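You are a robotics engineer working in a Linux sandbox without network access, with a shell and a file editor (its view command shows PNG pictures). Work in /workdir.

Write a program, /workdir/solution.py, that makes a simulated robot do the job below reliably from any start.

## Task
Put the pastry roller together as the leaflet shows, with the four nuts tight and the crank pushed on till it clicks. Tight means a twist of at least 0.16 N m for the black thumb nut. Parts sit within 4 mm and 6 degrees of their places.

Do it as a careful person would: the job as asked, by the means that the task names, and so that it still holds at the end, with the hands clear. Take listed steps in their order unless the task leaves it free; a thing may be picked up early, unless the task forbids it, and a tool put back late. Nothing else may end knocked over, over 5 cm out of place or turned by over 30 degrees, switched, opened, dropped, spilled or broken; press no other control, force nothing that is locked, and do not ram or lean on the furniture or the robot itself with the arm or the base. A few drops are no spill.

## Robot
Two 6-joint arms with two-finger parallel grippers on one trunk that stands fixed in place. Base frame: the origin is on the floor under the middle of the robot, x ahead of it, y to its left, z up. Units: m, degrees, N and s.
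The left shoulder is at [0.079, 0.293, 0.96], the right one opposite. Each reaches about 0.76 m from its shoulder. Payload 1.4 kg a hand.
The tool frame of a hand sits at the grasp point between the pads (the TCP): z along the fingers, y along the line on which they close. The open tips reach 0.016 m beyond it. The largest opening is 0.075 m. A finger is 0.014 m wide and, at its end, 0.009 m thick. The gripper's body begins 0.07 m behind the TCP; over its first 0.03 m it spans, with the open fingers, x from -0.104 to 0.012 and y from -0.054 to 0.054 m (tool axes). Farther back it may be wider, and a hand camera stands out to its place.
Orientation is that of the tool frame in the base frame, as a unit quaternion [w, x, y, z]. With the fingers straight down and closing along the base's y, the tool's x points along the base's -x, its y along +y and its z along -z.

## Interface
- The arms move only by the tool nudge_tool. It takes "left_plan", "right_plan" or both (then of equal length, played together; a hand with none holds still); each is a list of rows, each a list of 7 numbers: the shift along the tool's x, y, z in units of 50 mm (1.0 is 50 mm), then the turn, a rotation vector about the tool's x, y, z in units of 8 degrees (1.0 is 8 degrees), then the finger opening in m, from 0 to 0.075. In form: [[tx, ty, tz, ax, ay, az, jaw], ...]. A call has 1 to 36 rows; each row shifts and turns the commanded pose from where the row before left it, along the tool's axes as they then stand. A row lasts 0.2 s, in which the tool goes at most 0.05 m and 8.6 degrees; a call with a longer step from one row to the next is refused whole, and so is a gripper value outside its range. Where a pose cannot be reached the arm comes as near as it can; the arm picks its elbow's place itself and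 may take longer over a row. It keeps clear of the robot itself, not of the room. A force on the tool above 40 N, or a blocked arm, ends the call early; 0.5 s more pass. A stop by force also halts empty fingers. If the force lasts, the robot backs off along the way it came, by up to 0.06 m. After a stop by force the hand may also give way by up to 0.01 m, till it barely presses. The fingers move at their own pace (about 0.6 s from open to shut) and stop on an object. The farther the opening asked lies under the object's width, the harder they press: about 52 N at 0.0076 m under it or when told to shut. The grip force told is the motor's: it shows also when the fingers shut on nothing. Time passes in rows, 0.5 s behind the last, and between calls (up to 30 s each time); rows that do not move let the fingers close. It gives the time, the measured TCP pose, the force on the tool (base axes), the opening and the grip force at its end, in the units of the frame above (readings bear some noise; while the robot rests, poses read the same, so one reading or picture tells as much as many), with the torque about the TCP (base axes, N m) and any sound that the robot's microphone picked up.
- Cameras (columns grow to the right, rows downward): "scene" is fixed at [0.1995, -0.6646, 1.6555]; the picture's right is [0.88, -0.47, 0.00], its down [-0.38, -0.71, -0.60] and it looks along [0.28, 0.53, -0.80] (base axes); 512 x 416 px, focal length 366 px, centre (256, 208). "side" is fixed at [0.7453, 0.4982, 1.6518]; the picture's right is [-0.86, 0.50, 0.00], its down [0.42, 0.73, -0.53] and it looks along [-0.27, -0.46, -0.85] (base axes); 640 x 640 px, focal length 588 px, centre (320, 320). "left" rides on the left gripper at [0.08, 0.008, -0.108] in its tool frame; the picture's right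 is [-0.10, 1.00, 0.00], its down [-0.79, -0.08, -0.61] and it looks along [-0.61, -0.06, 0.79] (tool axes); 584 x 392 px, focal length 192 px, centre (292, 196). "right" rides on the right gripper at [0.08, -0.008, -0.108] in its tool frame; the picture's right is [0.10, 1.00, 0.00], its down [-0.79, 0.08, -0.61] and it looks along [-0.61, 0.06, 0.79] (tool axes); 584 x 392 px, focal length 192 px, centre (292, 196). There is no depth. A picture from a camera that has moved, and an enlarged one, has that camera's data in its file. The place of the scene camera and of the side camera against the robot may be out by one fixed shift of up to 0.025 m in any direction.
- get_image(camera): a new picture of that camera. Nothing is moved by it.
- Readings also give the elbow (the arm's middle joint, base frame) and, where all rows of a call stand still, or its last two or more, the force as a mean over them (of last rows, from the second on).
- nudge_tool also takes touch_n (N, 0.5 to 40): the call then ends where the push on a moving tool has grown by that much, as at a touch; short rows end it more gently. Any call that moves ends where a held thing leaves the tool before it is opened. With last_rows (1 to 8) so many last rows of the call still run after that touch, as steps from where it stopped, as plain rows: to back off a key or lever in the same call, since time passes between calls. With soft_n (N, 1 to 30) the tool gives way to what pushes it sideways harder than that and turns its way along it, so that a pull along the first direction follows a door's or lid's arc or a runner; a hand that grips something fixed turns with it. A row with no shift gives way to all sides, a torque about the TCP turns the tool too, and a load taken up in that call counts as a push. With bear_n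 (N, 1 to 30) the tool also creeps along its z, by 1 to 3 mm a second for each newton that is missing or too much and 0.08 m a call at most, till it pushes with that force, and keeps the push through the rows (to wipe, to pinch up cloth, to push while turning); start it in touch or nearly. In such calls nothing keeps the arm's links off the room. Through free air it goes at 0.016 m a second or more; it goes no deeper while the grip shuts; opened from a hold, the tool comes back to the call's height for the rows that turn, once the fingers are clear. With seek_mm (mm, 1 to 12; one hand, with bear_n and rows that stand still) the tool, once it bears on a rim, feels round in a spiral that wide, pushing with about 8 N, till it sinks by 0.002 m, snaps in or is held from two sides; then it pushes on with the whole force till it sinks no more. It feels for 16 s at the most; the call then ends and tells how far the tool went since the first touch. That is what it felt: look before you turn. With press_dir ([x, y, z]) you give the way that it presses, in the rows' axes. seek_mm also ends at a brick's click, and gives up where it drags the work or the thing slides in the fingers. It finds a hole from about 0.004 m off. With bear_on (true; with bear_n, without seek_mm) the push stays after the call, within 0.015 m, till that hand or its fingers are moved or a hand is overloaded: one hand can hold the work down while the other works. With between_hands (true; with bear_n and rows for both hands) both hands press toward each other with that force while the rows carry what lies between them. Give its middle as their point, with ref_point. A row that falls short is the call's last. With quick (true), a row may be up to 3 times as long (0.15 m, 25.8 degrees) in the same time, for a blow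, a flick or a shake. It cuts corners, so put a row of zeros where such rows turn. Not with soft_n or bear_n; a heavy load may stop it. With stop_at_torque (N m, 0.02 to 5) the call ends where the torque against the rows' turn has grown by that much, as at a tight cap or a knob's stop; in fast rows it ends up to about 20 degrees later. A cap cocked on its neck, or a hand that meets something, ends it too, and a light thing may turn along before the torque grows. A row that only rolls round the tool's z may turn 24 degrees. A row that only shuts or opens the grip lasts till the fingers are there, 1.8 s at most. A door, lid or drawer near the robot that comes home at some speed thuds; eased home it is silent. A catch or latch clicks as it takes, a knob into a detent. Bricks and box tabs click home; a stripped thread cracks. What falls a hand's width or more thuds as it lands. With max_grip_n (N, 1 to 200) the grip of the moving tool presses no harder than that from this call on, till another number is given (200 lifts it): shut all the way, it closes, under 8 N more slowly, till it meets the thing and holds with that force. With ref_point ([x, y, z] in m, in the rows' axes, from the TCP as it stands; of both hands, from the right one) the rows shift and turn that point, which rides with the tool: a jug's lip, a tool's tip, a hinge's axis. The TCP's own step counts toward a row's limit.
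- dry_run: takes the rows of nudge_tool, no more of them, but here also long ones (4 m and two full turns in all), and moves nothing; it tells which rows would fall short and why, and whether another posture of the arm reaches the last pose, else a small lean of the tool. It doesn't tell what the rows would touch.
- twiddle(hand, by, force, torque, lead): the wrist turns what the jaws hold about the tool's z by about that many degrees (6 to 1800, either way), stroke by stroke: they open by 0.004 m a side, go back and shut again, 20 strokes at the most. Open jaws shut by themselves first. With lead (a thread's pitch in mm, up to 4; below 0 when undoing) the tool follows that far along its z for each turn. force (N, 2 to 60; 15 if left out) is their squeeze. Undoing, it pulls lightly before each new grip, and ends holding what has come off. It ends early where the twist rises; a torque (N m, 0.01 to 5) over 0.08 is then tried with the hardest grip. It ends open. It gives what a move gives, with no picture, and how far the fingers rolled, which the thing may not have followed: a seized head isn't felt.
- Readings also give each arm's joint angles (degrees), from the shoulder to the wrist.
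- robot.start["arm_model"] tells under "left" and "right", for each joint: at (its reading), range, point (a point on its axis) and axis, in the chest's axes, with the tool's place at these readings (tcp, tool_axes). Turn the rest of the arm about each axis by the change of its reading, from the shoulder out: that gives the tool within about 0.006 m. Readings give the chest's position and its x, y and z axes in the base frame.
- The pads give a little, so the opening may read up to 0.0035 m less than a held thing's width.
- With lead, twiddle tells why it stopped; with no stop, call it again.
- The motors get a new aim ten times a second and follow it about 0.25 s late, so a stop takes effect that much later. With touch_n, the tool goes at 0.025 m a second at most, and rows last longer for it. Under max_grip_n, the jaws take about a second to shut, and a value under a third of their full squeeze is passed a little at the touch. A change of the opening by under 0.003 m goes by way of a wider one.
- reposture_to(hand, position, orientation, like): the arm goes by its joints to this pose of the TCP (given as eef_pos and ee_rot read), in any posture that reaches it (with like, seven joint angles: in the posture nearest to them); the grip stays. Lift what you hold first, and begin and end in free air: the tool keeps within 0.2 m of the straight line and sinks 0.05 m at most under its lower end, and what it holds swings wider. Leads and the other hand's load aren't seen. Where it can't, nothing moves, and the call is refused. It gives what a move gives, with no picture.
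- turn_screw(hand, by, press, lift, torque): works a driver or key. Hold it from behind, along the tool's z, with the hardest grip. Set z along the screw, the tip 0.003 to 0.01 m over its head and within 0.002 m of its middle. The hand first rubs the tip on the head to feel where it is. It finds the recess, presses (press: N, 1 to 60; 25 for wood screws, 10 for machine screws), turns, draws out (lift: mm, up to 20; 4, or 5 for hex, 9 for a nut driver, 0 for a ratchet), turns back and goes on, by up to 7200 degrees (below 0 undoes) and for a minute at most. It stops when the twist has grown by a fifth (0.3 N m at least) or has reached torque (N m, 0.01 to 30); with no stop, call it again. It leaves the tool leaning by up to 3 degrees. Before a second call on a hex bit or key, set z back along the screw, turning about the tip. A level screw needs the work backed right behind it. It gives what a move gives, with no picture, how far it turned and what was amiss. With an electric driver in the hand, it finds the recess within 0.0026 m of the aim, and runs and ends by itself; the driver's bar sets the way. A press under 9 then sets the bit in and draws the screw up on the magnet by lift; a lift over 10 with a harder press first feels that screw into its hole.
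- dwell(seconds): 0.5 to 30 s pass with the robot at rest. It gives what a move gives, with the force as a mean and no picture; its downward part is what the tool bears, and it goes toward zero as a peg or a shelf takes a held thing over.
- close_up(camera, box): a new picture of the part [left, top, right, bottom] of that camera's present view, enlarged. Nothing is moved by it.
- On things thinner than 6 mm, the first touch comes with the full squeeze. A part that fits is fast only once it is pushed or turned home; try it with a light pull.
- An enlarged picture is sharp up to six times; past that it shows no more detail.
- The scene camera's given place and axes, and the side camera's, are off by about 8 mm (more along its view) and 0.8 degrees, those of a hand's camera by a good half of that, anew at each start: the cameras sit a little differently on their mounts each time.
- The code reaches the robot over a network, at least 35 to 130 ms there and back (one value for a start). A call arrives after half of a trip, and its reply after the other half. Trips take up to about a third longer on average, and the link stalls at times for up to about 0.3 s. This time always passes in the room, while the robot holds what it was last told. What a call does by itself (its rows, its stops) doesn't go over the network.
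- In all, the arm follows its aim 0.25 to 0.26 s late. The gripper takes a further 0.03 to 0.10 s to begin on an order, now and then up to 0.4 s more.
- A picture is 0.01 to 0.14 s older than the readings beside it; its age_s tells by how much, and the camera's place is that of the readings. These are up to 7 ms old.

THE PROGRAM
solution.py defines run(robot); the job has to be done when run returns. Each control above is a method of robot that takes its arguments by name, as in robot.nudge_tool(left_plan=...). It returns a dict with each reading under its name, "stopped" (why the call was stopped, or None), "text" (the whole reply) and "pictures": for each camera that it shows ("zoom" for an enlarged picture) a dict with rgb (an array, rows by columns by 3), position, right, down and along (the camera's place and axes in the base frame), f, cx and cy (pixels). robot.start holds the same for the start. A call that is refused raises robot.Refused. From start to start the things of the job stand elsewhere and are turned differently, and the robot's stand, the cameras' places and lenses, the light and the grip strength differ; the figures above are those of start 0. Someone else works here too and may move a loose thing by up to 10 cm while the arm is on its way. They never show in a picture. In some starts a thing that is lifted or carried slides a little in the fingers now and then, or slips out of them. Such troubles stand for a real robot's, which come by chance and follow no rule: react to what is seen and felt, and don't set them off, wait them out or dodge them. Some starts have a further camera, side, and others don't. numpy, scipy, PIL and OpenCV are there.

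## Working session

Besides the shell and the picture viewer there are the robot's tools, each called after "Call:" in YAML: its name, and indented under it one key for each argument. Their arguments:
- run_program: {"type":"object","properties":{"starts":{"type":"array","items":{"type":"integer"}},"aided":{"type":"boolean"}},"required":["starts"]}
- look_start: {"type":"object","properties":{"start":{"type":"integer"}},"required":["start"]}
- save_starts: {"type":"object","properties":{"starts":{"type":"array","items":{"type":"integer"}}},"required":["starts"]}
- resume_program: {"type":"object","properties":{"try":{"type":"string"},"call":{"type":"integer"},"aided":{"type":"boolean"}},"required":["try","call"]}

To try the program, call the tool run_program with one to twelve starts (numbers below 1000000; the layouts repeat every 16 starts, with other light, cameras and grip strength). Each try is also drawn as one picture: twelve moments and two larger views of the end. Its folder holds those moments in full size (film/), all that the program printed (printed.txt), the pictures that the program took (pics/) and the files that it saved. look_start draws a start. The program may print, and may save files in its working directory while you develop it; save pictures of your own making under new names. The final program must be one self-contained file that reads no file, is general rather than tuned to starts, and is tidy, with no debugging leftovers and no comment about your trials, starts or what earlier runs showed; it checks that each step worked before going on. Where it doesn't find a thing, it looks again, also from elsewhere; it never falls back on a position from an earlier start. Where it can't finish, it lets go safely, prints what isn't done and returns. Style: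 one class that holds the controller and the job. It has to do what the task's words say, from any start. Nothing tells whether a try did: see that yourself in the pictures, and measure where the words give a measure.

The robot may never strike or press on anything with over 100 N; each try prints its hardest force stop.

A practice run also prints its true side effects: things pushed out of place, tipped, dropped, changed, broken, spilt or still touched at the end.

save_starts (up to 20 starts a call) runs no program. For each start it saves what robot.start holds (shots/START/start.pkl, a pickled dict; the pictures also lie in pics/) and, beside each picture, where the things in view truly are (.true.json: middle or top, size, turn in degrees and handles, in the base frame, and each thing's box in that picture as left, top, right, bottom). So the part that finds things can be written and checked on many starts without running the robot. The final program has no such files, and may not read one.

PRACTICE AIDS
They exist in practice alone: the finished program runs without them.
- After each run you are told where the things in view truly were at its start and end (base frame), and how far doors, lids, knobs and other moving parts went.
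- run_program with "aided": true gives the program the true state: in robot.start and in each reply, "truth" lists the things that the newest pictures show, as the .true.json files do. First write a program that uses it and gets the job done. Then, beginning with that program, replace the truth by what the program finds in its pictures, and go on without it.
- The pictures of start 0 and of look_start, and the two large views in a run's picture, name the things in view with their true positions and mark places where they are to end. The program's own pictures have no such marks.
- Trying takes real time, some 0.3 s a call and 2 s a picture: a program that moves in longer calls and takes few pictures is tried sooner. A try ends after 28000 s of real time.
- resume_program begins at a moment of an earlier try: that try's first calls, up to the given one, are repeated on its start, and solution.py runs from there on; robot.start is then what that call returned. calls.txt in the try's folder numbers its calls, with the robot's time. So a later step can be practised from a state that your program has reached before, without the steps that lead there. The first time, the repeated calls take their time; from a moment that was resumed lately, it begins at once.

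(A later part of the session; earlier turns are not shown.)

```bash
cd /workdir && sed -n 283,388p src/d_ctl.py; cat dev/wrap.py; cat dev/r6.py; cat dev/d28.py; cat mk.sh
```

```text
    def drive(self, arm, goal, relief):
        path, grades = self.route(arm, goal, relief)
        if path is None:
            return False
        strides = norm(np.diff(origin(self.pose(arm, path)), axis=0), axis=1)
        braking = 0.01 + 0.3 * (strides.sum() - np.r_[0, np.cumsum(strides)])
        if not self.follow(arm, path, np.minimum(PACES[grades], braking), rest=1):
            return False
        if arm.load is None:
            arm.aim = (arm.aim + arm.q + self.lag(arm, arm.q)) / 2
        return True

    @staticmethod
    def rest_joints(arm):
        return np.array([50 * SIDE[arm.name], -10, 112, 74, 0, 0])

    # -------------------------------------------------------------------------------- pictures

    def expose(self, arm, box):
        """The data of a new picture, and the camera's place on the hand by the last readings."""
        reply = (self.robot.get_image(camera=arm.name) if box is None else
                 self.robot.close_up(camera=arm.name, box=[float(b) for b in box]))
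        data = next(iter(reply["pictures"].values()))
        camera = shift(*data["position"])
        camera[:3, :3] = np.c_[data["right"], data["down"], data["along"]]
        return data, twist(untwist(inv(forward(arm.name, arm.q)[0]) @ camera))

    def photo(self, arm, box=None):
        """A picture of the arm's camera, enlarged to the box if one is given; it is taken anew
        if the arm still sways."""
        data, mount = self.expose(arm, box)
        if arm.mount is None:
            arm.mount = arm.nominal = mount
            arm.f, arm.size = data["f"], np.shape(data["rgb"])[1::-1]
        for _ in range(3):
            if apart(mount, arm.nominal)[0] > 2.5 * MM:
                self.read(self.robot.dwell(seconds=1.5))
                data, mount = self.expose(arm, box)
        rgb = np.asarray(data["rgb"])
        return self.register(Record(
            arm=arm, q=arm.q, gap=arm.gap, rgb=rgb, f=data["f"], white=arm.white, colours=None,
            centre=np.array([data["cx"], data["cy"]]) - 0.5,
            smooth=cv2.GaussianBlur(rgb.astype(np.float32), (0, 0), 0.7)))

    def register(self, picture):
        """Places a picture by the present calibration."""
        picture.tool = self.pose(picture.arm, picture.q)
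        picture.pose = picture.tool @ picture.arm.mount
        picture.blocks = np.concatenate([planes_at(PALM, picture.tool)[:2]] + [
            planes_at(FINGER, picture.tool @ finger) for finger in finger_poses(picture.gap)]
            + [TRUNK.planes[:1]])
        return picture

    def photo_of(self, arm, points, border=0.02):
        """A picture enlarged to just show the points with a border around them."""
        size = np.array(arm.size)
        camera = Record(pose=self.pose(arm) @ arm.mount, f=arm.f, centre=size / 2)
        padded = points[:, None] + border * np.r_[AXES, -AXES]
        pixels = project(camera, padded.reshape(-1, 3)).clip(0, size)
        half = size / 2 * np.clip((np.ptp(pixels, axis=0) / size).max(), 1 / 6, 1)
        middle = np.clip((pixels.min(0) + pixels.max(0)) / 2, half, size - half)
        return self.photo(arm, np.r_[middle - half, middle + half] if half[0] < 0.48 * size[0] else None)

    def viewpoints(self, arm, target, distance, relief):
        """Yields joint angles from which the camera looks down on the target, best first."""
        yaw, pitch, roll, farther = grid(np.arange(-120, 121, 15), np.arange(-40, 51, 7.5),
                                         (-30, -20, -10, 0, 10, 20, 30), (1, 1.2))
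        sight = np.array([-0.19, 0, 0.98])
        tools = (shift(*target) @ hanging(yaw, pitch, roll)
                 @ shift(*(-origin(arm.mount) - np.outer(farther * distance, sight)).T))
        q = self.joints(arm, tools)
        slant = np.degrees(np.arccos(-tools[:, 2, :3] @ sight))
        cost = (0.7 * np.abs(slant - 15) + 0.2 * np.abs(yaw) + 0.2 * np.abs(roll) + 40 * farther
                + 0.05 * np.abs(q - arm.q).max(1)
                + 50 * hidden(TRUNK.planes[:1], target - 0.025 * EX, origin(tools @ arm.mount)))
        usable = np.flatnonzero(slack(q) > 3)
        for k in usable[np.argsort(cost[usable])][:400]:
            if self.clearance(arm, relief, q[k], max(arm.gap, arm.jaw), self.load_skin(arm)) > 3:
                yield q[k], cost[k]

    def look_at(self, arm, target, distance, unlike=()):
        """Brings the camera over the target, in a posture unlike the given ones."""
        relief = self.relief()
        views = self.viewpoints(arm, target, distance, relief)
        if len(unlike):
            views = sorted(views, key=lambda view: view[1] - min(
                min(50, norm((view[0] - q) * [1, 1, 1, 1, 1, 0.5])) for q in unlike))
        return any(self.travel(arm, q, relief) for (q, _), _ in zip(views, range(4)))

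    # ----------------------------------------------------------------------------- calibration

    def calibrate_mount(self, arm):
        """Finds the camera's place on the hand from the fingers, and its colour cast."""
        picture = self.photo(arm, (146, 150, 438, 346))
        picture.blocks, fingers = NO_BLOCKS, fingers_shape(arm.gap)
        doubt = spread(np.array([4, 4, 8]), 0.3, inv(arm.mount))
        starts = arm.mount[:3, :3] @ np.array(grid((-6, 0, 6), (-6, 0, 6), (-6, 6))) * MM
        best = max((fit(fingers, start, [picture], doubt, (3, 1.5, 0.7, 0.3), mean=picture.tool)
                    for start in picture.tool @ shift(*starts)), key=lambda found: found.score)
        if best.score > 0.5:
            arm.mount = inv(best.pose) @ picture.pose
        backs = np.stack(grid([7 * MM], (arm.gap / 2 + 6 * MM) * np.array([1, -1]),
                              np.linspace(-35, -15, 20) * MM), 1)
        grey = np.median(sample(picture.smooth, project(picture, act(best.pose, backs))[None])[0], 0)
        arm.white = (grey / grey.mean()).astype(np.float32)


# ===== development wrapper =====
import pickle, time, traceback
np.set_printoptions(linewidth=200, suppress=True, precision=2)
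_LOG = open('log.txt', 'w', buffering=1)
def S6(x): return np.round(np.r_[x[:3]*1e3, x[3:]], 1)
def P6(T): return np.round(np.r_[T[:3,3]*1e3, np.degrees(np.arctan2(T[1,0],T[0,0])), np.degrees(np.arccos(np.clip(T[2,2],-1,1)))], 1)
import os
START=int(os.getcwd().split("start")[-1]) if "start" in os.getcwd() else -1
FORCE=[]
CAP=[1450]
class Capped(BaseException): pass
class Spy:
    def __init__(s, r): s._r=r; s.start=r.start; s.Refused=r.Refused; s.n=0; s.truth=r.start.get('truth'); s.t=r.start.get('t',0); s.last=None
    def __getattr__(s, name):
        f=getattr(s._r,name)
        def call(**k):
            if s.n>CAP[0]: log('CAPPED'); raise Capped()
            s.n+=1; r=f(**k); s.last=r; s.t=r.get('t',s.t)
            if r.get('truth') is not None and r.get('pictures'): s.truth=r['truth']
            if r.get('stopped'): log('   STOPPED', name, r['stopped'])
            for key in r:
                if 'out of reach' in key or 'sound' in key or 'heard' in key: log('   NOTE', key, r[key])
            return r
        return call
SPY=[None]
def log(*a): print('[%d %.0f]'%(SPY[0].n, SPY[0].t), *a, file=_LOG)
_fit=fit; LASTFIT=[]
def fit(body, pose, pictures, covariance, widths, blocks=None, mean=None):
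    f=_fit(body,pose,pictures,covariance,widths,blocks,mean); LASTFIT.append((body,Record(**vars(f)),pictures,blocks,pose)); del LASTFIT[:-18]; return f
_locate=locate; LASTLOC=[None]; LASTLOCS=[]
def locate(body,pose,picture,*a,**k):
    f=_locate(body,pose,picture,*a,**k); f.picture=picture; LASTLOC[0]=f; LASTLOCS.append(f); del LASTLOCS[:-12]; return f
def overlay(picture, items, name):
    im=np.ascontiguousarray(picture.rgb[:,:,::-1])
    for body,pose,blocks,col in items:
        pts=act(pose,outline(body,pose,picture)[0]); pts=pts[in_view(picture,pts,blocks)]
        for u in project(picture,pts): cv2.circle(im,(int(u[0]*16),int(u[1]*16)),8,col,-1,cv2.LINE_AA,4)
    cv2.imwrite(name,im,[cv2.IMWRITE_JPEG_QUALITY,88])
class Dev(Assembler):
    def __init__(s, robot):
        SPY[0]=Spy(robot); s.shots=[]; s.small=[]; super().__init__(SPY[0])
    def photo(s, arm, box=None):
        p=super().photo(arm,box); p.n=SPY[0].n; p.truth=SPY[0].truth
        s.shots.append(dict(n=p.n,arm=arm.name,q=p.q,gap=p.gap,f=p.f,centre=p.centre,pose=p.pose,tool=p.tool,white=p.white,truth=p.truth,box=box)); return p
    def expose(s, arm, box):
        r=super().expose(arm,box); open('shots.txt','a').write('%d\n'%SPY[0].n)
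        if arm.mount is not None and apart(r[1],arm.nominal)[0]>2.5*MM: log('SWAY',S6(untwist(inv(arm.nominal)@r[1])))
        return r
    def calibrate_mount(s, arm):
        m=arm.mount.copy(); ok=super().calibrate_mount(arm); log('mount',arm.name,ok,S6(untwist(m@inv(arm.mount))),'score %.2f'%max(f[1].score for f in LASTFIT[-18:]),arm.white); return ok
    def sight_base(s, pictures, *a, **k):
        b=s.base_pose(s.state); r=super().sight_base(pictures,*a,**k); body,f,_,blocks,_=LASTFIT[-1]
        log('base',pictures[0].arm.name,'pic',pictures[0].n,'score %.2f share %.2f'%(f.score,f.share),'innov',S6(untwist(inv(b)@f.pose)),'->',s.state[-4:]*[1e3,1e3,1e3,1],'' if r.good else 'FAILED')
        if not r.good or f.score<.45: overlay(pictures[0],[(body,f.pose,blocks,(255,0,255))],'o%04d_base.jpg'%pictures[0].n)
        return r
    def sight(s, thing, picture, *a, **k):
        b=thing.pose; r=super().sight(thing,picture,*a,**k); f=LASTLOC[0]
        log('sight',thing.kind,'pic',picture.n,'merit %.2f score %.2f share %.2f'%(f.merit,f.score,f.share),'moved',S6(untwist(inv(b)@f.pose)),'' if r else 'FAILED')
        picture.items=getattr(picture,'items',[])+[(thing.body,f.pose,s.blocks(thing),(255,0,255) if r else (0,0,255))]
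        overlay(picture,picture.items,'o%04d_sight.jpg'%picture.n); return r
    def sight_around(s, thing, picture):
        super().sight_around(thing,picture); overlay(picture,picture.items+[(t.body,t.pose,None,(255,255,0)) for t in s.loose('tray')],'o%04d_sight.jpg'%picture.n)
    def inspect(s, arm, *a, **k):
        g=arm.grip; r=False
        try: super().inspect(arm,*a,**k); r=True
        finally:
            f=LASTLOC[0]; picture=f.picture
            log('inspect' if s.holding(arm) else 'EMPTY',arm.load.kind,'pic',picture.n,'merit %.2f score %.2f share %.2f gap %.1f'%(f.merit,f.score,f.share,arm.gap*1e3),'moved',S6(untwist(inv(picture.tool)@f.pose@inv(g))),'' if r else 'FAILED')
            overlay(picture,[(arm.load.body,f.pose,None,(255,0,255))],'o%04d_hand.jpg'%picture.n)
    def pick(s, plan):
        log('PICK',plan.thing.kind,plan.arm.name,'cost %.1f skew %d gap %.0f'%(plan.cost,plan.skew,plan.gap*1e3),'tool',P6(plan.tool),'grip',S6(untwist(inv(plan.grip)))[:3]); super().pick(plan)
    def seating(s, thing, seat, *a):
        del LASTLOCS[:]
        try: r=super().seating(thing,seat,*a); log('SEATED',thing.kind,S6(r),'merits',np.array([f.merit for f in LASTLOCS])); return r
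        finally:
            if LASTLOCS: f=max(LASTLOCS,key=lambda f:f.merit); p=f.picture; overlay(p,[(thing.body,f.pose,s.blocks(thing),(255,0,255))],'o%04d_seat.jpg'%p.n)
    def recover(s, e, seat):
        log('SETBACK',e); print('[%d]'%SPY[0].n,e); s.dump('back%d.pkl'%SPY[0].n); super().recover(e,seat)
    def drag(s, thing):
        log('DRAG',thing.kind,P6(thing.pose)); super().drag(thing)
    def set_jaws(s, arm, opening, **k):
        r=super().set_jaws(arm,opening,**k)
        if opening==0: log('  shut %.1f'%(arm.gap*1e3))
        return r
    def refind(s, thing, *a):
        p=thing.pose; super().refind(thing,*a); log('REFIND',thing.kind,P6(p),'->',P6(thing.pose),'missing' if thing.missing else '')
    def search(s, kind, count, pictures, *a, **k):
        r=super().search(kind,count,pictures,*a,**k); log('search',kind,len(pictures),*['%s %.2f'%(P6(t.pose),t.merit) for t in r]); return r
    def turn_nut(s, arm, tools, slowly):
        r=super().turn_nut(arm,tools,slowly); log('  stroke','SLOW' if slowly else '',len(tools),r,'T',s.reply[arm.name+'_torque'],'F',s.reply[arm.name+'_contact_force'],'gap %.1f'%(arm.gap*1e3)); return r
    def install(s, seat):
        k=[x is seat for x in LEAFLET].index(True); k=k+100*any(t.home and t.seat is seat.pose for t in s.things); log('STEP',k,seat.kind); super().install(seat); s.dump('s%d.pkl'%(k+1)); log('DUMP',k+1)
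    def push_crank(s, arm, start, steps):
        if steps==5 and START in FORCE: steps=0
        r=super().push_crank(arm,start,steps); log('PUSH',s.clicked,'%.0f mm'%(apart(start,r)[0]*1e3),'F',s.base.pose[:3,:3].T@s.reply[arm.name+'_contact_force']); return r
    def release(s, arm, *a):
        log('  release',arm.load.kind,P6(inv(s.base.pose)@s.pose(arm)@arm.grip)); super().release(arm,*a)
    def enter(s, arm, seat):
        s.entering=True
        try: return super().enter(arm,seat)
        finally: s.entering=False
    def view_machine(s, arm):
        r=super().view_machine(arm); s.seen=r[1]; return r
    def follow(s, arm, path, *a, **k):
        r=super().follow(arm,path,*a,**k)
        if getattr(s,'entering',0) and len(a) and np.ndim(a[0])==0 and a[0]==0.006:
            log('  ENTER',r,'aim',P6(inv(s.seen)@s.pose(arm,path[-1])@arm.grip),'at',P6(inv(s.seen)@s.pose(arm)@arm.grip),'F',s.seen[:3,:3].T@s.reply[arm.name+'_contact_force'])
        return r
    def glide(s, arm, goal, *a, **k):
        r=super().glide(arm,goal,*a,**k)
        if not r or miss(s.pose(arm),goal)>5*MM: log('    glide',r,'off',S6(np.r_[origin(s.pose(arm)-goal),untwist(inv(goal)@s.pose(arm))[3:]]),'F',s.reply[arm.name+'_contact_force'])
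        return r
    def survey(s):
        super().survey()
        for t in s.things: log('thing',t.kind,P6(t.pose),'%.2f'%getattr(t,'merit',0),'%.2f'%getattr(t,'stub',0))
        s.dump('s0.pkl'); log('DUMP',0)
    def make_way(s, seat):
        super().make_way(seat); log('MADE WAY',seat.kind)
    def press(s, *a):
        log('PRESS'); super().press(*a)
    def settle(s, arm, goal, *a, **k):
        n=SPY[0].n; e=S6(untwist(inv(goal)@s.pose(arm))); super().settle(arm,goal,*a,**k); log('  settle',SPY[0].n-n,e,'->',S6(untwist(inv(goal)@s.pose(arm))))
    def send(s, arm, aims, **k):
        a0,q0=arm.aim,arm.q; r=super().send(arm,aims,**k)
        open('joints.txt','a').write(' '.join(['%d %d %d %d %d'%(SPY[0].n,arm.name=='right',r,arm.load is not None,len(aims))]+['%.3f'%v for v in np.r_[a0,q0,arm.aim,arm.q,arm.way,arm.stickiness]])+'\n'); return r
    def drive(s, arm, goal, relief):
        ok=super().drive(arm,goal,relief)
        if not ok: log('drive failed',arm.name,arm.q,goal)
        return ok
    def dump(s, name='state.pkl', **more):
        pickle.dump(dict(state=s.state,doubt=s.doubt,arms=[dict(vars(a),load=None if a.load is None else [t is a.load for t in s.things].index(True)) for a in s.arms],things=[{k:v for k,v in vars(t).items() if k!='body'} for t in s.things],shots=s.shots,far=s.far,level=s.level,**more),open(name,'wb'))
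    def restore(s, name):
        d=pickle.load(open(name,'rb')); s.state,s.doubt=d['state'],d['doubt']; s.far=d.get('far',.62); s.level=d.get('level')
        s.things=[Record(**{'home':t['seat'] is not None,'misses':0,'regrasps':0,'astray':False,'missing':False,**t},body=SHAPES[t['kind']]) for t in d['things']]; s.base=s.things[0]
        for t in s.things:
            if t.seat is not None: t.seat=min([x for x in LEAFLET if x.kind==t.kind],key=lambda x:norm(origin(x.pose-t.seat))).pose
        s.arms=[Record(**{'mishaps':[],**a}) for a in d['arms']]
        for a in s.arms:
            if not hasattr(a,'stickiness'): a.stickiness=np.full(6,.9)
            if not hasattr(a,'f'): a.f=[x['f'] for x in d['shots'] if x['arm']==a.name][0]; a.size=(584,392)
        for a in s.arms: a.load=None if a.load is None else s.things[a.load]
        return d
def run(robot):
    a=Dev(robot)
    try:
        a.work()
    except (Exception,Capped): print(traceback.format_exc()[-500:]); a.dump()
    import resource; log('END cpu %.0f mem %.0f'%(time.process_time(),resource.getrusage(0).ru_maxrss/1e3))
import sys; sys.path.insert(0,'dev')
from off import *
import re
def jac(name,q,point=None):
    T=forward(name,q)[0]; Ts=forward(name,q+np.eye(6)*0.01)[0]
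    d=untwist(inv(T)@Ts)/np.radians(0.01); v=d[:,:3]@T[:3,:3].T; w=np.radians(d[:,3:])@T[:3,:3].T
    return np.c_[v,w]
if __name__=='__main__':
  X_,Y_=[],[]
  for run in glob.glob('runs/051_*'):
    J={int(r[0]):r for r in np.array([[float(x) for x in l.split()] for l in open(f'{run}/joints.txt')])}
    for l in open(f'{run}/log.txt'):
        m=re.match(r'\[(\d+) .*stroke.*T (\[.*?\]) F (\[.*?\])',l)
        if m and int(m[1]) in J and J[int(m[1])][2]:
            r=J[int(m[1])]; T,F=np.array(eval(m[2])),np.array(eval(m[3])); aim,q=r[17:23],r[23:29]
            tau=jac(['left','right'][int(r[1])],q)@np.r_[F,T]; X_.append(np.radians(q-aim)); Y_.append(tau)
  X_,Y_=np.array(X_),np.array(Y_); print(len(X_))
  for i in range(6):
    A=np.c_[X_[:,i],np.ones(len(X_))]; k=np.linalg.lstsq(A,Y_[:,i],rcond=None)[0]; print(i,k,'res',np.std(Y_[:,i]-A@k),'sd',np.std(Y_[:,i]),np.degrees(np.std(X_[:,i])))
#!/bin/bash
cd /workdir; cat src/*.py > dev/core.py; cat dev/core.py dev/wrap.py "$@" > solution.py; python3 -m py_compile solution.py
```

```bash
cd /workdir && sed -n 200,356p src/b_shape.py; grep -n "def locate" -A32 src/c_vis.py; grep -n "def sweep" -A45 src/c_vis.py; cat dev/d24.py dev/d25.py; cat dev/off.py
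```

```text
                   spots(np.linspace(*rim - 1.5 * out, 2 + int(norm(rim[1] - rim[0]) / 15)), EZ, TIN),
                   piece(solids=[np.r_[rim, foot, inner + TRAY_RIM * EZ, foot - 3 * out]])]
    return shape(*pieces, rounded=True)


SHAPES = {"base": base_shape(), "tray": tray_shape(),
          "cradle": shape(*[box((x - 7, -15, -21), (x + 7, 15, 4), step=None) for x in (68, -68)]),
          "riser": block_shape(40, GREEN, ()),
          "lower bearing": block_shape(20, GOLD, (20,)),
          "middle bearing": block_shape(40, WHITE, (0, 40)),
          "cap": block_shape(20, RED, (0,)),
          "long roller": roller_shape(100), "short roller": roller_shape(82),
          "nut": nut_shape(), "pan": pan_shape(), "feed table": feed_table_shape(),
          "crank": crank_shape()}
BLOCKS = ("riser", "lower bearing", "middle bearing", "cap")


def rests(kind):
    """The ways in which a part can lie on the table, each with the turns that set it upright."""
    if "roller" in kind:
        return [(shift(z=25 * MM), 0)]
    if kind == "crank":
        return [*[(shift(z=13 * MM) @ turn(X, angle), 0) for angle in (-2, 182)],
                (shift(z=4 * MM) @ turn(Y, -90) @ turn(Z, 17), 1)]
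    ways = [(np.eye(4), 0), (turn(X, 90), 1), (turn(X, 180), 2), (turn(Y, 90), 2)]
    if kind in FRAMES:
        ways.insert(1, (ways.pop()[0], 1))
    if kind in ("riser", "middle bearing"):
        del ways[2]
    if kind == "nut":
        del ways[3]
    return [(shift(z=-act(way, SHAPES[kind].corners)[:, 2].min()) @ way, turns) for way, turns in ways]


# The outline of a finger as the hand's camera sees it; y counts from the pad.
FINGER_OUTLINE = [(7, 21.6, -44.4), (7, 17.7, -35), (7, 13.3, -24.5), (7, 8.3, -12.5),
                  (7, 7.2, -8.9), (7, 5.6, 0.2), (7, 4.2, 8.3), (7, 2.6, 16.8), (7, 0.1, 16),
                  (-3.9, 0.3, 17.6), (-7.5, 0.2, 13.1), (-11.5, 0.2, 8.6), (-17.1, 0.2, 2.7),
                  (-23.8, 0.6, -5.2), (-30.7, 1.2, -12.2), (-38.7, 1.7, -21.4), (-43.9, 2.1, -26.9)]
# Its sections: z, the x of its back, its thickness.
FINGER_SECTIONS = [(16, -7, 9), (-14, -37, 9.5), (-60, -104, 27)]
FINGER = shape(*[piece(solids=[[(x, y, z) for z, back, thick in FINGER_SECTIONS[k:k + 2]
                                for x in (7, back) for y in (0, thick)]]) for k in (0, 1)])
PALM = shape(box((-104, -54, -100), (12, 54, -60), step=None),
             rod((-44, 0, -260), (-44, 0, -100), 42, ends=(False, False), step=None),
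             box((68, -24, -132), (101, 24, -98), step=None),
             box((0, -15, -150), (68, 15, -112), step=None))
PALM_SKIN = np.r_[skin(PALM.solids, 18 * MM),
                  np.stack(grid(np.linspace(-104, 12, 18), np.linspace(-54, 54, 17), [-59]), 1) * MM]


def finger_poses(gap):
    return [np.diag([1, side, 1, 1]) @ shift(y=gap / 2) for side in (1, -1)]


def hand_skin(gap):
    shut = np.r_[PALM_SKIN, FINGER.skin, FINGER.skin * [1, -1, 1]]
    sides = np.repeat([0, 0.5, -0.5], [len(PALM_SKIN), len(FINGER.skin), len(FINGER.skin)])
    return shut + np.multiply.outer(gap, np.outer(sides, EY))


def fingers_shape(gap):
    return shape(*[lines((np.array(FINGER_OUTLINE) + [0, gap / MM / 2, 0]) * [1, side, 1],
                         np.array([0.6, 0, -0.8]), step=1.5) for side in (1, -1)])


# ------------------------------------------------------------------------------ holds and seats

PAD = 9 * MM                                 # from the TCP to the middle of the finger tips


def block_grips(height):
    return [(X, 22, grid([0], (0, 14, -14, 28, -28), height - np.array([15, 12, 8, 4.5, 1, -1.5]))),
            (Z, height, grid((0, 4.5, -4.5), (15, -15, 31, -31), [height / 2]))]


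# How a part can be held: its axis along which the fingers close, its width there, and where.
GRIPS = {"riser": block_grips(40), "middle bearing": block_grips(40),
         "lower bearing": block_grips(20), "cap": block_grips(20),
         "long roller": [(Y, 38.8, grid((-3, 12, -18), [0], [0]))],
         "short roller": [(Y, 38.8, grid((-3, 12, -18), [0], [0]))],
         "nut": [(Y, 27.6, grid([0], [0], (8, 11.5, 14, 17, 19.5)))],
         "pan": [(Y, 54, grid((0, 20, -20, 38, -38), [0], (12, 17, 22))),
                 (Y, 3, grid((0, 20, -20, 36, -36), (25.5, -25.5), (16, 22)))],
         "feed table": [(Y, 54, grid((0, 20, -20), [0], [77])),
                        (X, 3, grid((52.5, -52.5), (0, 14, -14), (91, 94)))],
         "crank": [(X, 51, grid([39.5], (50, 53), (0, 3))), (X, 20, grid([10], [0], (2, 5))),
                   (Y, 25.6, grid([3.5], [0], [2])), (Z, 25.6, grid([12], [0], [0]))]}


def holds(kind, lying):
    """The tool's poses in a part's frame that hold it from above if it lies in one of the given
    poses, with their widths and costs."""
    poses, widths, costs = [], [], []
    for axis, width, points in GRIPS[kind]:
        points = np.stack(points, 1) * MM
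        index, flip, pitch = grid(np.arange(len(points)), (0, 180), np.arange(0, 360, 7.5))
        frame = (turn(Z, 90), np.eye(4), turn(X, 90))[axis]
        poses.append(shift(*points[index].T) @ frame @ turn(Z, flip) @ turn(Y, pitch) @ shift(z=-PAD))
        widths.append(np.full(len(index), width * MM))
        depths = (act(lying, SHAPES[kind].corners)[..., 2:].max(1) - act(lying, points)[..., 2]).max(0)
        costs.append(norm((points[index] - SHAPES[kind].skin.mean(0))[:, :2], axis=1) / 0.015
                     + 6 * ramp(depths[index], 4.5 * MM, -1.5 * MM) + ramp(depths[index], 12 * MM, 4.5 * MM))
    poses, widths, costs = map(np.concatenate, (poses, widths, costs))
    tools = lying[:, None] @ poses
    usable = ((tools[..., 2, 2] < -0.55) & (np.abs(tools[..., 2, 1]) < 0.3)).any(0)
    if "roller" in kind:
        usable &= poses[:, 2, 2] < 0
    return Record(poses=poses[usable], widths=widths[usable], costs=costs[usable])


def spins(kind):
    """The turns of a round part in its own frame that leave it as it is."""
    if "roller" in kind:
        return turn(X, np.arange(0, 360, 7.5))
    return turn(Z, np.arange(0, 360, 15) if kind == "nut" else [0])


def twins(kind):
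    """All the turns of a part in its own frame that leave it as it is."""
    return turn(Z, [0, 180]) if kind in (*BLOCKS, *FRAMES) else spins(kind)


def seat(kind, x, y, z):
    """A part's place on the base (mm).

    It has all the part's poses there with their costs, its way in, the distance at which the part
    meets a rim if it is off, its play at that rim, how far it may sink by itself, and the poses in
    which it may be found after that.
    """
    poses, way_in, rim, play, drop = twins(kind), (STUD_TOP + 8 - z) * EZ, STUD_TOP - z, 2.4, 0
    if kind in BLOCKS:
        drop = min(32, 134 - z)
    elif kind in FRAMES:
        way_in, rim, drop = 20 * EZ, 7, 45
    elif "roller" in kind:
        way_in, rim = way_in + 10 * EZ, 19
    costs = np.zeros(len(poses))
    landings = shift(z=np.arange(0, (8 if kind == "nut" else drop) + 3, 6) * MM)
    if kind == "crank":
        # The roller gives way to the push, so the hand needs room beyond the crank's place.
        depth, skew, lever = grid((-4, 1), (0, 2, -2), np.arange(0, 360, 7.5))
        poses = shift(depth * MM) @ turn(Z, skew) @ turn(X, lever)
        costs, way_in, rim, play = 14 * (depth > 0) + 2 * np.abs(skew), 24 * EX, 11, 1.4
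        depth, lever = grid((0, 6, 12), np.arange(-90, 270, 15))
        landings = shift(depth * MM) @ turn(X, lever)
    pose = shift(x * MM, y * MM, z * MM)
    return Record(kind=kind, pose=pose, poses=pose @ poses, costs=costs, way_in=way_in * MM,
                  rim=rim * MM, play=play * MM, drop=drop * MM, landings=pose @ landings)


LEAFLET = [*[seat("riser", x, 0, 15) for x in (70, -70)],
           *[seat("lower bearing", x, 0, 55) for x in (70, -70)], seat("long roller", 0, 0, 75),
           *[seat("middle bearing", x, 0, 75) for x in (70, -70)], seat("short roller", 0, 0, 115),
           *[seat("cap", x, 0, 115) for x in (70, -70)], *[seat("nut", x, y, 135) for x, y in STUDS],
           seat("pan", 0, 78, 15), seat("feed table", 0, -77.7, 15), seat("crank", 86, 0, 75)]
FIRST_STEP = {step.kind: number for number, step in reversed(list(enumerate(LEAFLET)))}
129:def locate(body, pose, picture, covariance, blocks):
130-    """The best of several fits that begin as far around the pose as its covariance suggests."""
131-    best, deviations = None, np.linalg.cholesky(covariance).T
132-    for step in np.r_[np.zeros((1, 6)), deviations, -deviations]:
133-        if best and norm(act(twist(step), body.corners) - body.corners, axis=1).max() < 2.5 * MM:
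134-            continue
135-        found = fit(body, pose @ twist(step), [picture], covariance, (3.5, 2, 1.2, 0.7, 0.45),
136-                    blocks, pose)
137-        if best is None or found.score > best.score + 0.01:
138-            best = found
139-    best.merit = best.score * (0.65 + 0.35 * colour_match(body, best.pose, picture, blocks))
140-    return best
141-
142-
143-def colour_maps(picture):
144-    """How much each pixel looks like each of the parts' colours."""
145-    if picture.colours is None:
146-        rgb = picture.smooth / picture.white + 4
147-        r, g, b = np.moveaxis(rgb, -1, 0)
148-        bright = rgb.max(-1) / np.percentile(rgb.max(-1), 70)
149-        pale = rgb.min(-1) / rgb.max(-1)
150-        rough = cv2.blur(np.abs(bright - cv2.blur(bright, (9, 9))), (11, 11))
151-        picture.colours = np.stack([
152-            ramp(g / r, 1.08, 1.3) * ramp(g / b, 0.9, 1.05),
153-            ramp(g / r - b / g, 0.1, 0.25) * ramp(g / r, 0.5, 0.6) * ramp(g / r, 1.25, 1.1),
154-            ramp(pale, 0.65, 0.78) * ramp(bright, 0.6, 0.95),
155-            ramp(r / g, 1.7, 2.1),
156-            ramp(bright, 0.7, 0.45) * ramp(pale, 0.55, 0.7),
157-            ramp(pale, 0.5, 0.7),
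158-            ramp(pale, 0.5, 0.7) * ramp(rough, 0.015, 0.045),
159-            ramp(b / r, 0.7, 1.0)]).astype(np.float32)
160-    return picture.colours
161-
196:def sweep(body, rest, picture, area, count):
197-    """The best few poses of a body that rests as given, anywhere in the area (x0, x1, y0, y1)."""
198-    grain, colours = body.grain * MM, colour_maps(picture)
199-    anchor = act(rest, np.array([body.anchor[:3]]) * MM)[0]
200-    places = np.stack(grid(np.arange(*area[:2], grain), np.arange(*area[2:], grain), anchor[2:]), 1)
201-    places = places[inside(picture, project(picture, places))]
202-    u, v = project(picture, places).astype(int).T
203-    places = places[cv2.blur(colours[body.anchor[3]], (5, 5))[v, u] > 0.35]
204-    places = places[in_view(picture, places)]
205-    if not len(places):
206-        return []
207-    depth = np.median(norm(places - origin(picture.pose), axis=1))
208-    free = open_view(picture)
209-    edges = np.where(free, edge_maps(picture, max(2.0, grain * picture.f / depth)), 0.3)
210-    edges, colours = (np.pad(maps, ((0, 0), (1, 1), (1, 1)))
211-                      for maps in (edges, np.where(free, colours, 0.3)))
212-    size = norm(act(rest, body.corners)[:, :2] - anchor[:2], axis=1).max()
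213-    period = body.period if abs(rest[2, 2]) > 0.9 else 360
214-    yaws = np.linspace(0, period, 1 + int(np.radians(period) * size / grain / 1.5), endpoint=False)
215-    poses = turn(Z, yaws) @ shift(*-anchor) @ rest
216-    scores = np.zeros((len(places), len(yaws)))
217-    cells = np.unique(np.floor(places[:, :2] / 0.14), axis=0, return_inverse=True)[1].ravel()
218-    sketch = Record(**{**vars(body), "edges": body.edges[::len(body.edges) // 110 + 1]})
219-
220-    def gather(maps, layers, points, where):
221-        u, v = np.moveaxis(project(picture, where[:, None] + points) + 1.5, -1, 0).astype(int)
222-        return maps[layers, v.clip(0, maps.shape[1] - 1), u.clip(0, maps.shape[2] - 1)].mean(1)
223-
224-    for cell in range(cells.max() + 1):
225-        members = np.flatnonzero(cells == cell)
226-        middle = places[members].mean(0)
227-        for k, pose in enumerate(poses):
228-            if k % (1 + len(poses) // 30) == 0:
229-                points, tangents = outline(sketch, shift(*middle) @ pose, picture)
230-                dabs, hues = painted(body, shift(*middle) @ pose, picture)
231-            marks, ahead = act(pose, points), act(pose, points + tangents * MM)
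232-            du, dv = (project(picture, middle + ahead) - project(picture, middle + marks)).T
233-            bins = np.round(np.arctan2(dv, du) * 8 / np.pi).astype(int) % 8
234-            few = slice(None, None, len(marks) // 10 + 1)
235-            likely = members[gather(edges, bins[few], marks[few], places[members]) > 0.2]
236-            if len(likely):
237-                scores[likely, k] = (gather(edges, bins, marks, places[likely])
238-                                     * (0.3 + gather(colours, hues, act(pose, dabs), places[likely])))
239-    best = []
240-    while len(best) < count and scores.max() > 0.3:
241-        i, k = np.unravel_index(scores.argmax(), scores.shape)
import sys; sys.path.insert(0,'dev')
from d17 import *
for k in map(int,sys.argv[1:]):
    s=built(k); st=LEAFLET[16]; things=s.loose('crank'); places=s.places_of(st); txt=''; t0=time.time()
    for _ in range(4):
        p=s.plan_fetch(things,places)
        if not np.isfinite(p.cost): txt+=' NOPLAN'; break
        a=p.arm; a.load,a.grip,a.width=p.thing,p.grip,p.width
        txt+=' %s%.0f/s%.0f/t%.0f/w%.0f'%(a.name[0].upper(),p.cost,p.skew,np.degrees(np.arccos(-p.tool[2,2])),p.width*1e3)
        G=s.plan_place(a,places)
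        if G is not None:
            L=inv(s.base.pose)@G; T=G@inv(a.grip); q=s.joints(a,T); LT=inv(s.base.pose)@T
            ok=0
            for n in range(20):
                g=a.grip; a.grip=twist(np.random.randn(6)*[1.2e-3,.2e-3,1.2e-3,.4,2,.4])@g; G2=s.plan_place(a,places); a.grip=g
                ok+=0 if G2 is None else 1+100*((inv(s.base.pose)@G2)[0,3]<.084)
            txt+=' x %.0f skew %.0f lever %.0f toolz %s toolx %s q %s lee %.1f robust %d'%(L[0,3]*1e3,heading(L),np.degrees(np.arctan2(L[2,1],L[2,2])),LT[:3,2],LT[:3,0],np.round(q),leeway(q),ok); break
        G=s.plan_place(a,p.places); a.load=None
        if G is None: txt+=' NOSTAND'; break
        p.thing.pose=G; p.thing.regrasps+=1
    print(k,'%.0fs'%(time.time()-t0),txt,flush=True)
import sys; sys.path.insert(0,'dev')
from d17 import *
for k in map(int,sys.argv[1:]):
    s=built(k); st=LEAFLET[16]; t=s.loose('crank')[0]; print('LAYOUT',k,P6(s.base.pose),P6(t.pose),resting(t)[0][2,:3])
    relief=s.relief(-1); pl=s.places_of(st)
    for rest,_ in rests('crank'):
      hold=holds(t.kind,rest[None])
      for arm in s.arms:
       for least in (2,0):
        b=s.rate_places(arm,t.kind,pl,hold,relief,least); o=np.argsort(b.costs)
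        print(' rest',rest[2,2].round(),arm.name,least,np.isfinite(b.costs).sum(),'of',len(o))
        for i in o[:3]:
            if np.isfinite(b.costs[i]):
                T=pl.poses[b.columns[i]]@hold.poses[i]; q=s.joints(arm,T); L=inv(s.base.pose)@T; C=st.poses[b.columns[i]]
                print('    w%.0f cost %.1f x %.0f skew %.0f lever %.0f'%(hold.widths[i]*1e3,b.costs[i],C[0,3]*1e3,heading(C),(b.columns[i]*7.5+180)%360-180),'pad',(hold.poses[i]@[0,0,PAD,1])[:3]*1e3,'z',L[:3,2],'x',L[:3,0],np.round(q),'lee %.1f'%leeway(q),'sf',s.shortfall(arm,relief,q,hold.widths[i])*1e3)
import sys,pickle,glob,time; sys.path[:0]=['dev','.']
from core import *
import core
from mont import mont
np.set_printoptions(linewidth=200,suppress=True,precision=2)
def S6(x): return np.round(np.r_[x[:3]*1e3, x[3:]], 1)
def P6(T): return np.round(np.r_[T[:3,3]*1e3, np.degrees(np.arctan2(T[1,0],T[0,0])), np.degrees(np.arccos(np.clip(T[2,2],-1,1)))], 1)
class Fake:
    def __init__(s): s.start=pickle.load(open('shots/0/start.pkl','rb'))
def load(run,name='state.pkl'):
    d=pickle.load(open(f'runs/{run}/{name}','rb')); s=Assembler(Fake()); s.state,s.doubt=d['state'],d['doubt']
    s.things=[Record(**{'home':t['seat'] is not None,'misses':0,'regrasps':0,'astray':False,'missing':False,**t},body=SHAPES[t['kind']]) for t in d['things']]
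    for t in s.things:
        if t.seat is not None: t.seat=min([x for x in LEAFLET if x.kind==t.kind],key=lambda x:norm(origin(x.pose-t.seat))).pose
    if s.things: s.base=s.things[0]
    s.arms=[Record(**{'mishaps':[],**a}) for a in d['arms']]
    for a in s.arms: a.load=None if a.load is None else s.things[a.load]
    for a in s.arms:
        if not hasattr(a,'f'): a.f=[x['f'] for x in d['shots'] if x['arm']==a.name][0]; a.size=(584,392)
    s.far=d.get('far',.62); s.level=d.get('level')
    s.d=d; s.run=run; return s
def surveyed(run):
    s=load(run); s.things=[Record(**t,body=SHAPES[t['kind']]) for t in pickle.load(open(f'runs/{run}/things.pkl','rb'))]; s.base=s.things[0]; s.surveyed=True
    for t in sorted([t for t in s.things if t.kind=='short roller'],key=lambda t:t.pose[0,3])[:1]: t.kind='long roller'; t.body=SHAPES[t.kind]
    s.map_level_ground([pic(s,n) for n in s.d['survey']]); return s
def pic(s,n,asis=False):
    sh=[x for x in s.d['shots'] if x['n']==n][0]; fs=sorted([f for f in glob.glob(f'runs/{s.run}/pics/*.png') if '/000_' not in f],key=lambda f:int(f.split('/')[-1].split('_')[0])); fs=fs[-len(open(f'runs/{s.run}/shots.txt').readlines()):] if glob.glob(f'runs/{s.run}/shots.txt') else fs; rgb=cv2.imread(fs[[int(l) for l in open(f'runs/{s.run}/shots.txt')].index(n) if glob.glob(f'runs/{s.run}/shots.txt') else [x['n'] for x in s.d['shots']].index(n)])[:,:,::-1].copy()
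    arm=[a for a in s.arms if a.name==sh['arm']][0]
    p=Record(arm=arm,q=sh['q'],gap=sh['gap'],rgb=rgb,f=sh['f'],white=arm.white,centre=sh['centre'],colours=None,smooth=cv2.GaussianBlur(rgb.astype(np.float32),(0,0),.7),truth=sh['truth'],n=n)
    s.register(p)
    if asis: p.blocks=p.blocks@p.tool@inv(sh['tool']); p.pose,p.tool=sh['pose'],sh['tool']
    return p
def overlay(picture,items,scale=1,im=None):
    if im is None: im=cv2.resize(picture.rgb[:,:,::-1],None,fx=scale,fy=scale,interpolation=cv2.INTER_CUBIC)
    for body,pose,col,*bl in items:
        pts=act(pose,outline(body,pose,picture)[0]); pts=pts[in_view(picture,pts,*bl)]
        for u in (project(picture,pts)+.5)*scale-.5: cv2.circle(im,(int(u[0]*16),int(u[1]*16)),8,col,-1,cv2.LINE_AA,4)
    return im
```

```bash
cd /workdir && grep -n "STEP 16" -A75 runs/051_start107/log.txt | grep -v "base left\|base right" | cut -c1-210 | head -90; for r in 104 97 98 93 94 108; do grep -h "STEP 16" -A60 runs/051_start$r/log.txt | grep "ENTER\|PUSH\|release crank" | tail -4 | cut -c1-200; done
```

```text
618:[784 1674] STEP 16 crank
619-[788 1703] sight crank pic 788 merit 0.43 score 0.43 share 0.81 moved [-2.6 -5.6  0.9 -0.1  1.5  1. ] 
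620-[788 1703] PICK crank right cost 15.8 skew 0 gap 40 tool [ 498.9 -264.6  767.2 -178.7  177.1] grip [10. -0. 11.]
621-[789 1706]   settle 1 [-3.7 -2.  -9.1  1.  -0.   1. ] -> [-0.3 -0.1 -1.4  0.5  0.  -0.1]
622-[791 1708]   settle 1 [ 2.1 -1.5  3.6 -0.1  0.9 -0.2] -> [-2.5  0.6 -3.5 -0.  -0.8  0.1]
623-[792 1709]   settle 1 [-2.5  0.6 -3.5 -0.  -0.8  0.1] -> [-0.9  1.3 -3.  -0.1 -0.4 -0.3]
624-[793 1710]   shut 19.3
625-[795 1712] inspect crank pic 795 merit 0.74 score 0.74 share 0.57 gap 19.3 moved [ 0.4 -0.2  1.  -0.1 -1.5 -0.2] 
626-[797 1719]   release crank [231.   82.3  21.5 -97.6   2. ]
627-[799 1721]     glide True off [ 3.3  2.5  2.9 -0.5  0.5  0.1] F [0.2, -0.7, -1.1]
628-[800 1721] sight crank pic 800 merit 0.49 score 0.49 share 0.78 moved [-2.4  0.3 -0.2 -1.7 -0.1 -0.3] 
629-[803 1730] sight crank pic 803 merit 0.56 score 0.56 share 1.00 moved [-0.7  1.6  0.6 -1.9 -1.3  0.2] 
630-[803 1730] PICK crank right cost 13.4 skew 0 gap 71 tool [ 498.8 -190.1  763.5   89.5  159.4] grip [39.5 52.3 11.7]
631-[804 1734]   settle 1 [  6.7  -5.6 -10.2  -1.1  -2.1  -0. ] -> [-0.2 -0.5 -1.  -0.2 -0.4  0.3]
632-[806 1736]   settle 1 [-1.  -1.8 -0.6  0.   0.7 -0.1] -> [0.7 0.3 0.2 0.5 0.2 0.1]
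633-[806 1736]   settle 0 [0.7 0.3 0.2 0.5 0.2 0.1] -> [0.7 0.3 0.2 0.5 0.2 0.1]
634-[807 1738]   shut 50.1
635-[809 1739] inspect crank pic 809 merit 0.65 score 0.66 share 0.97 gap 50.1 moved [ 1.8  0.2  1.7  0.4  0.3 -1.3] 
636-[811 1745] inspect crank pic 811 merit 0.59 score 0.60 share 0.97 gap 50.1 moved [ 0.2  0.3 -0.3  1.2  0.5  0.5] 
638-[814 1747]   settle 2 [ 0.6  0.2 -4.6  1.3  1.2  0.7] -> [-0.   0.4 -0.7 -0.2 -0.  -0.1]
639-[815 1747] inspect crank pic 815 merit 0.59 score 0.61 share 0.97 gap 50.1 moved [ 0.   0.2  0.1  0.3 -0.3  0.1] 
641-[820 1750]   settle 4 [ 1.9  2.5 -0.9 -0.  -0.2 -0.4] -> [-0.6 -0.6 -1.4  0.3 -0.2 -0.1]
642-[821 1750] inspect crank pic 821 merit 0.62 score 0.64 share 0.97 gap 50.1 moved [ 0.2 -0.   0.   0.1 -0.3  0.2] 
644-[824 1753]   settle 2 [-2.2 -1.7 -1.6  0.4 -0.5  0.4] -> [-0.3 -0.1 -0.4  0.1  0.   0.1]
645-[825 1753] inspect crank pic 825 merit 0.59 score 0.61 share 0.97 gap 50.1 moved [-0.2 -0.  -0.2 -0.   0.5 -0.1] 
647-[827 1755]   ENTER True aim [90.  -0.  75.  -0.  52.5] at [91.8  0.4 74.1  0.2 52.7] F [ 0.98 -0.94 -1.  ]
648-[828 1756]   ENTER True aim [85.  -0.  75.  -0.  52.5] at [87.6  0.2 74.   0.1 52.7] F [ 2.94 -2.83 -0.7 ]
649-[829 1757]     glide True off [ 0.7 -6.9 -0.7  0.9  0.1 -0.3] F [-1.6, -3.9, -1.0]
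650-[830 1758]     glide True off [  1.4 -12.6  -0.3   2.1   0.3  -0.5] F [-2.4, -2.6, 0.9]
651-[831 1759]     glide True off [  2.  -18.4   0.5   3.2   0.3  -0.4] F [-2.3, -5.8, 0.9]
652-[832 1760]     glide True off [  2.4 -24.1   1.3   4.3   0.6  -0.7] F [-2.4, -6.9, 2.0]
653-[833 1761]     glide True off [  2.6 -30.3   1.6   5.6   1.   -1. ] F [-1.5, -7.9, 1.7]
654-[833 1761] PUSH False 30 mm F [ 7.62 -2.57  1.7 ]
655-[834 1763]   release crank [92.9 -1.4 73.6 -2.9 51.5]
659-[842 1792] SETBACK the crank is not on the base
660-[848 1808] search crank 3 [448.3 -95.9 759.1  14.5  19.1] 0.58
661-[848 1808] REFIND crank [434.2 -12.8 814.5 -84.9  51.3] -> [443.7 -95.9 766.1  13.2  21.8] 
662:[848 1808] STEP 16 crank
663-[851 1834] sight crank pic 851 merit 0.61 score 0.67 share 1.00 moved [-0.4 -3.   2.8 -6.8  1.4  0.8] 
664-[851 1834] PICK crank right cost 29.5 skew 0 gap 40 tool [453.3 -95.6 782.8 -76.6 163.5] grip [10.  -6.4 11.4]
665-[853 1836]   settle 2 [-5.4 -0.3 -9.7  1.4  0.7  0.4] -> [ 1.7  0.2  0.8 -0.2  0.1  0. ]
666-[854 1838]   settle 0 [-1.4  0.  -0.1  0.1  0.  -0.2] -> [-1.4  0.  -0.1  0.1  0.  -0.2]
667-[854 1838]   settle 0 [-1.4  0.  -0.1  0.1  0.  -0.2] -> [-1.4  0.  -0.1  0.1  0.  -0.2]
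668-[855 1839]   shut 19.3
669-[857 1840] inspect crank pic 857 merit 0.64 score 0.70 share 0.79 gap 19.3 moved [ 2.9 -0.1  1.2  0.3 -8.  -0.7] 
670-[859 1850]   release crank [286.2  74.7  18.1 -82.5   1.9]
671-[862 1853] sight crank pic 862 merit 0.45 score 0.46 share 1.00 moved [-2.   1.8  1.3 -1.5 -1.8 -0.5] 
672-[865 1862] sight crank pic 865 merit 0.59 score 0.60 share 1.00 moved [ 0.4 -2.5 -1.1 -1.9 -0.1 -0.1] 
673-[865 1862] PICK crank right cost 16.7 skew 0 gap 71 tool [ 511.9 -256.2  765.3  103.5  152. ] grip [39.5 53.4 11.3]
674-[866 1865]   settle 1 [  3.1  -2.1 -10.1   0.9  -2.    0.2] -> [-0.4 -0.3  2.3  0.2 -0.1  0.3]
675-[868 1867]   settle 1 [ 1.9  0.6 -2.9 -0.1 -0.1  0.1] -> [ 1.1  0.2 -2.5  0.1  0.1  0. ]
676-[868 1867]   settle 0 [ 1.1  0.2 -2.5  0.1  0.1  0. ] -> [ 1.1  0.2 -2.5  0.1  0.1  0. ]
677-[869 1868]   shut 49.9
678-[870 1870]     glide True off [-0.9  1.  -5.3  0.2 -0.3  0.2] F [-2.7, 0.5, -1.8]
679-[871 1870] inspect crank pic 871 merit 0.68 score 0.69 share 0.95 gap 49.9 moved [-0.2  0.4  3.1  0.9  0.8 -0.7] 
680-[873 1875] inspect crank pic 873 merit 0.59 score 0.60 share 0.97 gap 49.9 moved [ 0.5  0.3 -0.8  1.   0.   0.6] 
682-[877 1878]   settle 3 [-2.  -2.1 -6.4  1.5  0.8  0.8] -> [0.1 0.1 0.8 0.1 0.  0.1]
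683-[878 1878] inspect crank pic 878 merit 0.58 score 0.59 share 0.97 gap 49.9 moved [ 0.2  0.1 -0.3  0.4 -0.2  0.2] 
685-[880 1880]   ENTER True aim [90.  -0.  75.  -0.  52.5] at [90.2 -0.9 74.5  0.1 52.5] F [ 1.22 -1.38 -0.8 ]
686-[881 1881]   ENTER True aim [85.  -0.  75.  -0.  52.5] at [86.1 -1.5 74.8  0.1 52.5] F [ 2.32 -2.15 -1.01]
687-[882 1882]     glide True off [-0.4 -6.4 -0.9  1.1  0.5 -0.3] F [-2.0, -2.7, -0.3]
688-[883 1883]     glide True off [  0.1 -12.4  -0.1   2.1   0.7  -0.3] F [-1.4, -4.7, -0.5]
689-[884 1884]     glide True off [  0.7 -17.6   1.    3.1   0.9  -0.4] F [-1.5, -5.2, 2.2]
690-[885 1885]     glide True off [  0.5 -23.7   1.1   4.2   1.3  -0.5] F [-2.7, -6.8, 0.2]
691-[886 1886]     glide True off [  1.5 -29.7   1.9   5.2   1.2  -0.6] F [-2.7, -7.2, 1.5]
692-[886 1886] PUSH False 30 mm F [ 6.75 -3.68  1.5 ]
693-[887 1888]   release crank [91.5 -2.1 74.6 -2.5 51.6]
697-[895 1910] SETBACK the crank is not on the base
698-[901 1927] search crank 3 [461.  -98.1 759.8  27.8  19.7] 0.60
699-[901 1927] REFIND crank [431.7 -11.5 815.2 -84.5  51.4] -> [455.8 -97.4 765.6  28.2  26. ] 
700:[901 1927] STEP 16 crank
701-[904 1951] sight crank pic 904 merit 0.62 score 0.65 share 1.00 moved [-0.5 -1.8  2.4  3.9  4.2  1.9] 
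702-[904 1951] PICK crank right cost 37.1 skew 0 gap 40 tool [464.7 -95.3 781.7 -61.  156.3] grip [10.  -6.4 11.4]
703-[906 1954]   settle 2 [ -5.6  -3.1 -10.6   4.7   3.9  -1.8] -> [-0.5 -0.5 -0.   0.   0.  -0.1]
704-[908 1956]   settle 1 [ 0.2 -1.6 -0.3  0.2 -0.2  0. ] -> [-1.1 -1.7 -0.3  0.1  0.2 -0.1]
705-[908 1956]   settle 0 [-1.1 -1.7 -0.3  0.1  0.2 -0.1] -> [-1.1 -1.7 -0.3  0.1  0.2 -0.1]
706-[909 1957]   shut 19.3
707-[910 1959]     glide True off [-4.4 -2.4 -3.7 -0.7  0.1  0.2] F [0.1, -0.4, -1.8]
708-[911 1959] inspect crank pic 911 merit 0.66 score 0.72 share 0.89 gap 19.3 moved [ 2.2 -0.1  0.2 -0.3 -0.9 -0.7] 
709-[914 1970]   release crank [305.8  88.3  19.3 -82.6   2.1]
710-[917 1972] sight crank pic 917 merit 0.43 score 0.44 share 1.00 moved [-1.5  2.6  0.8 -1.5 -2.  -0.4] 
711-[920 1986] sight crank pic 920 merit 0.57 score 0.57 share 1.00 moved [-0.6 -2.6 -1.3 -1.4 -0.4  0.2] 
712-[920 1986] PICK crank right cost 18.7 skew 0 gap 71 tool [ 528.2 -272.6  766.   104.4  167.4] grip [39.5 54.2 11.9]
713-[921 1989]   settle 1 [ -2.1  -0.8 -12.5  -0.2  -1.7   0.5] -> [-0.7 -1.3  0.7  0.4 -0.3  0. ]
714-[923 1991]   settle 1 [ 0.7  2.2 -1.1 -0.1  0.1 -0. ] -> [ 0.3  1.5 -2.  -0.8 -0.1 -0.3]
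715-[923 1991]   settle 0 [ 0.3  1.5 -2.  -0.8 -0.1 -0.3] -> [ 0.3  1.5 -2.  -0.8 -0.1 -0.3]
716-[924 1992]   shut 49.8
717-[926 1994] inspect crank pic 926 merit 0.59 score 0.59 share 0.96 gap 49.8 moved [ 0.9  0.1  0.1 -0.   0.6 -0.7] 
718-[928 1999] inspect crank pic 928 merit 0.56 score 0.57 share 0.96 gap 49.8 moved [ 0.  -0.2  0.1 -0.1  0.7  0. ] 
720-[933 2002]   settle 4 [-1.7 -3.9 -5.2  0.2  1.5 -0.1] -> [-2.2  0.5 -0.3  0.2 -0.2  0.2]
[935 1947]   ENTER True aim [90.   3.7 75.1 -0.   7.5] at [98.5  0.7 76.4  1.1  7.3] F [ 3.78  0.5  -1.  ]
[936 1949]   ENTER True aim [90.   1.1 76.6 -0.   7.5] at [98.7  0.1 76.9  1.   7.4] F [3.16 0.77 0.4 ]
[937 1951]   ENTER True aim [90.   1.  72.2 -0.   7.5] at [96.2 -1.5 72.5  0.9  7.4] F [ 2.38  0.53 -1.2 ]
[938 1954]   ENTER True aim [90.   4.3 76.2 -0.   7.5] at [98.5  1.6 77.7  1.   7.5] F [ 3.81 -0.1  -0.4 ]
[856 1863]   ENTER True aim [90.  -0.9 75.3 -2.  15. ] at [94.  -0.4 76.  -1.9 14.6] F [ 0.92 -1.99 -1.01]
[857 1864]   ENTER True aim [85.  -0.9 75.3 -2.  15. ] at [89.4 -0.5 75.7 -1.9 14.6] F [ 1.13 -3.38 -1.31]
[859 1866] PUSH True 12 mm F [ 4.22 -1.86 -0.8 ]
[860 1868]   release crank [87.7 -0.7 77.6 -0.5 15. ]
[828 1831]   ENTER True aim [90.  -0.  75.  -0.  22.5] at [92.8  0.5 75.5 -0.2 22.3] F [ 1.23  3.51 -1.11]
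[829 1832]   ENTER True aim [85.  -0.  75.  -0.  22.5] at [89.6  0.9 75.7 -0.1 22.2] F [ 0.98  0.69 -1.  ]
[831 1834] PUSH True 12 mm F [ 3.32  0.56 -0.1 ]
[832 1836]   release crank [87.1 -0.6 76.5  0.1 22.3]
[808 1804]   ENTER True aim [89.9 -0.1 77.2 -0.  22.5] at [92.7  0.4 76.5  0.1 22.4] F [ 2.95  0.   -0.41]
[809 1805]   ENTER True aim [84.9 -0.1 77.2 -0.  22.5] at [87.5  0.5 76.8  0.1 22.4] F [ 5.69  0.46 -1.42]
[810 1806] PUSH True 6 mm F [ 6.3   1.39 -0.8 ]
[811 1807]   release crank [85.3  0.4 77.3  0.7 22. ]
[781 1778]   ENTER True aim [90.  0. 75. -0. 30.] at [91.5  0.1 76.   0.3 29.4] F [-0.16  1.3  -1.2 ]
[782 1779]   ENTER True aim [85.  0. 75. -0. 30.] at [88.3 -0.5 75.8  0.2 29.5] F [ 1.65  1.74 -1.21]
[784 1781] PUSH True 12 mm F [ 3.54  0.97 -0.6 ]
[785 1783]   release crank [86.4  0.5 77.2  0.1 29.6]
[776 1807]   ENTER True aim [90.  -1.  74.5 -0.  15. ] at [93.1 -0.4 74.5  0.4 14.8] F [ 1.3  -1.54 -2.01]
[777 1808]   ENTER True aim [85.  -1.  74.5 -0.  15. ] at [88.1 -0.5 73.9  0.3 14.8] F [ 2.11 -0.02 -1.41]
[781 1813] PUSH True 24 mm F [ 8.15 -0.64 -1.7 ]
[782 1815]   release crank [86.1  0.3 73.1  0.5 15. ]
```

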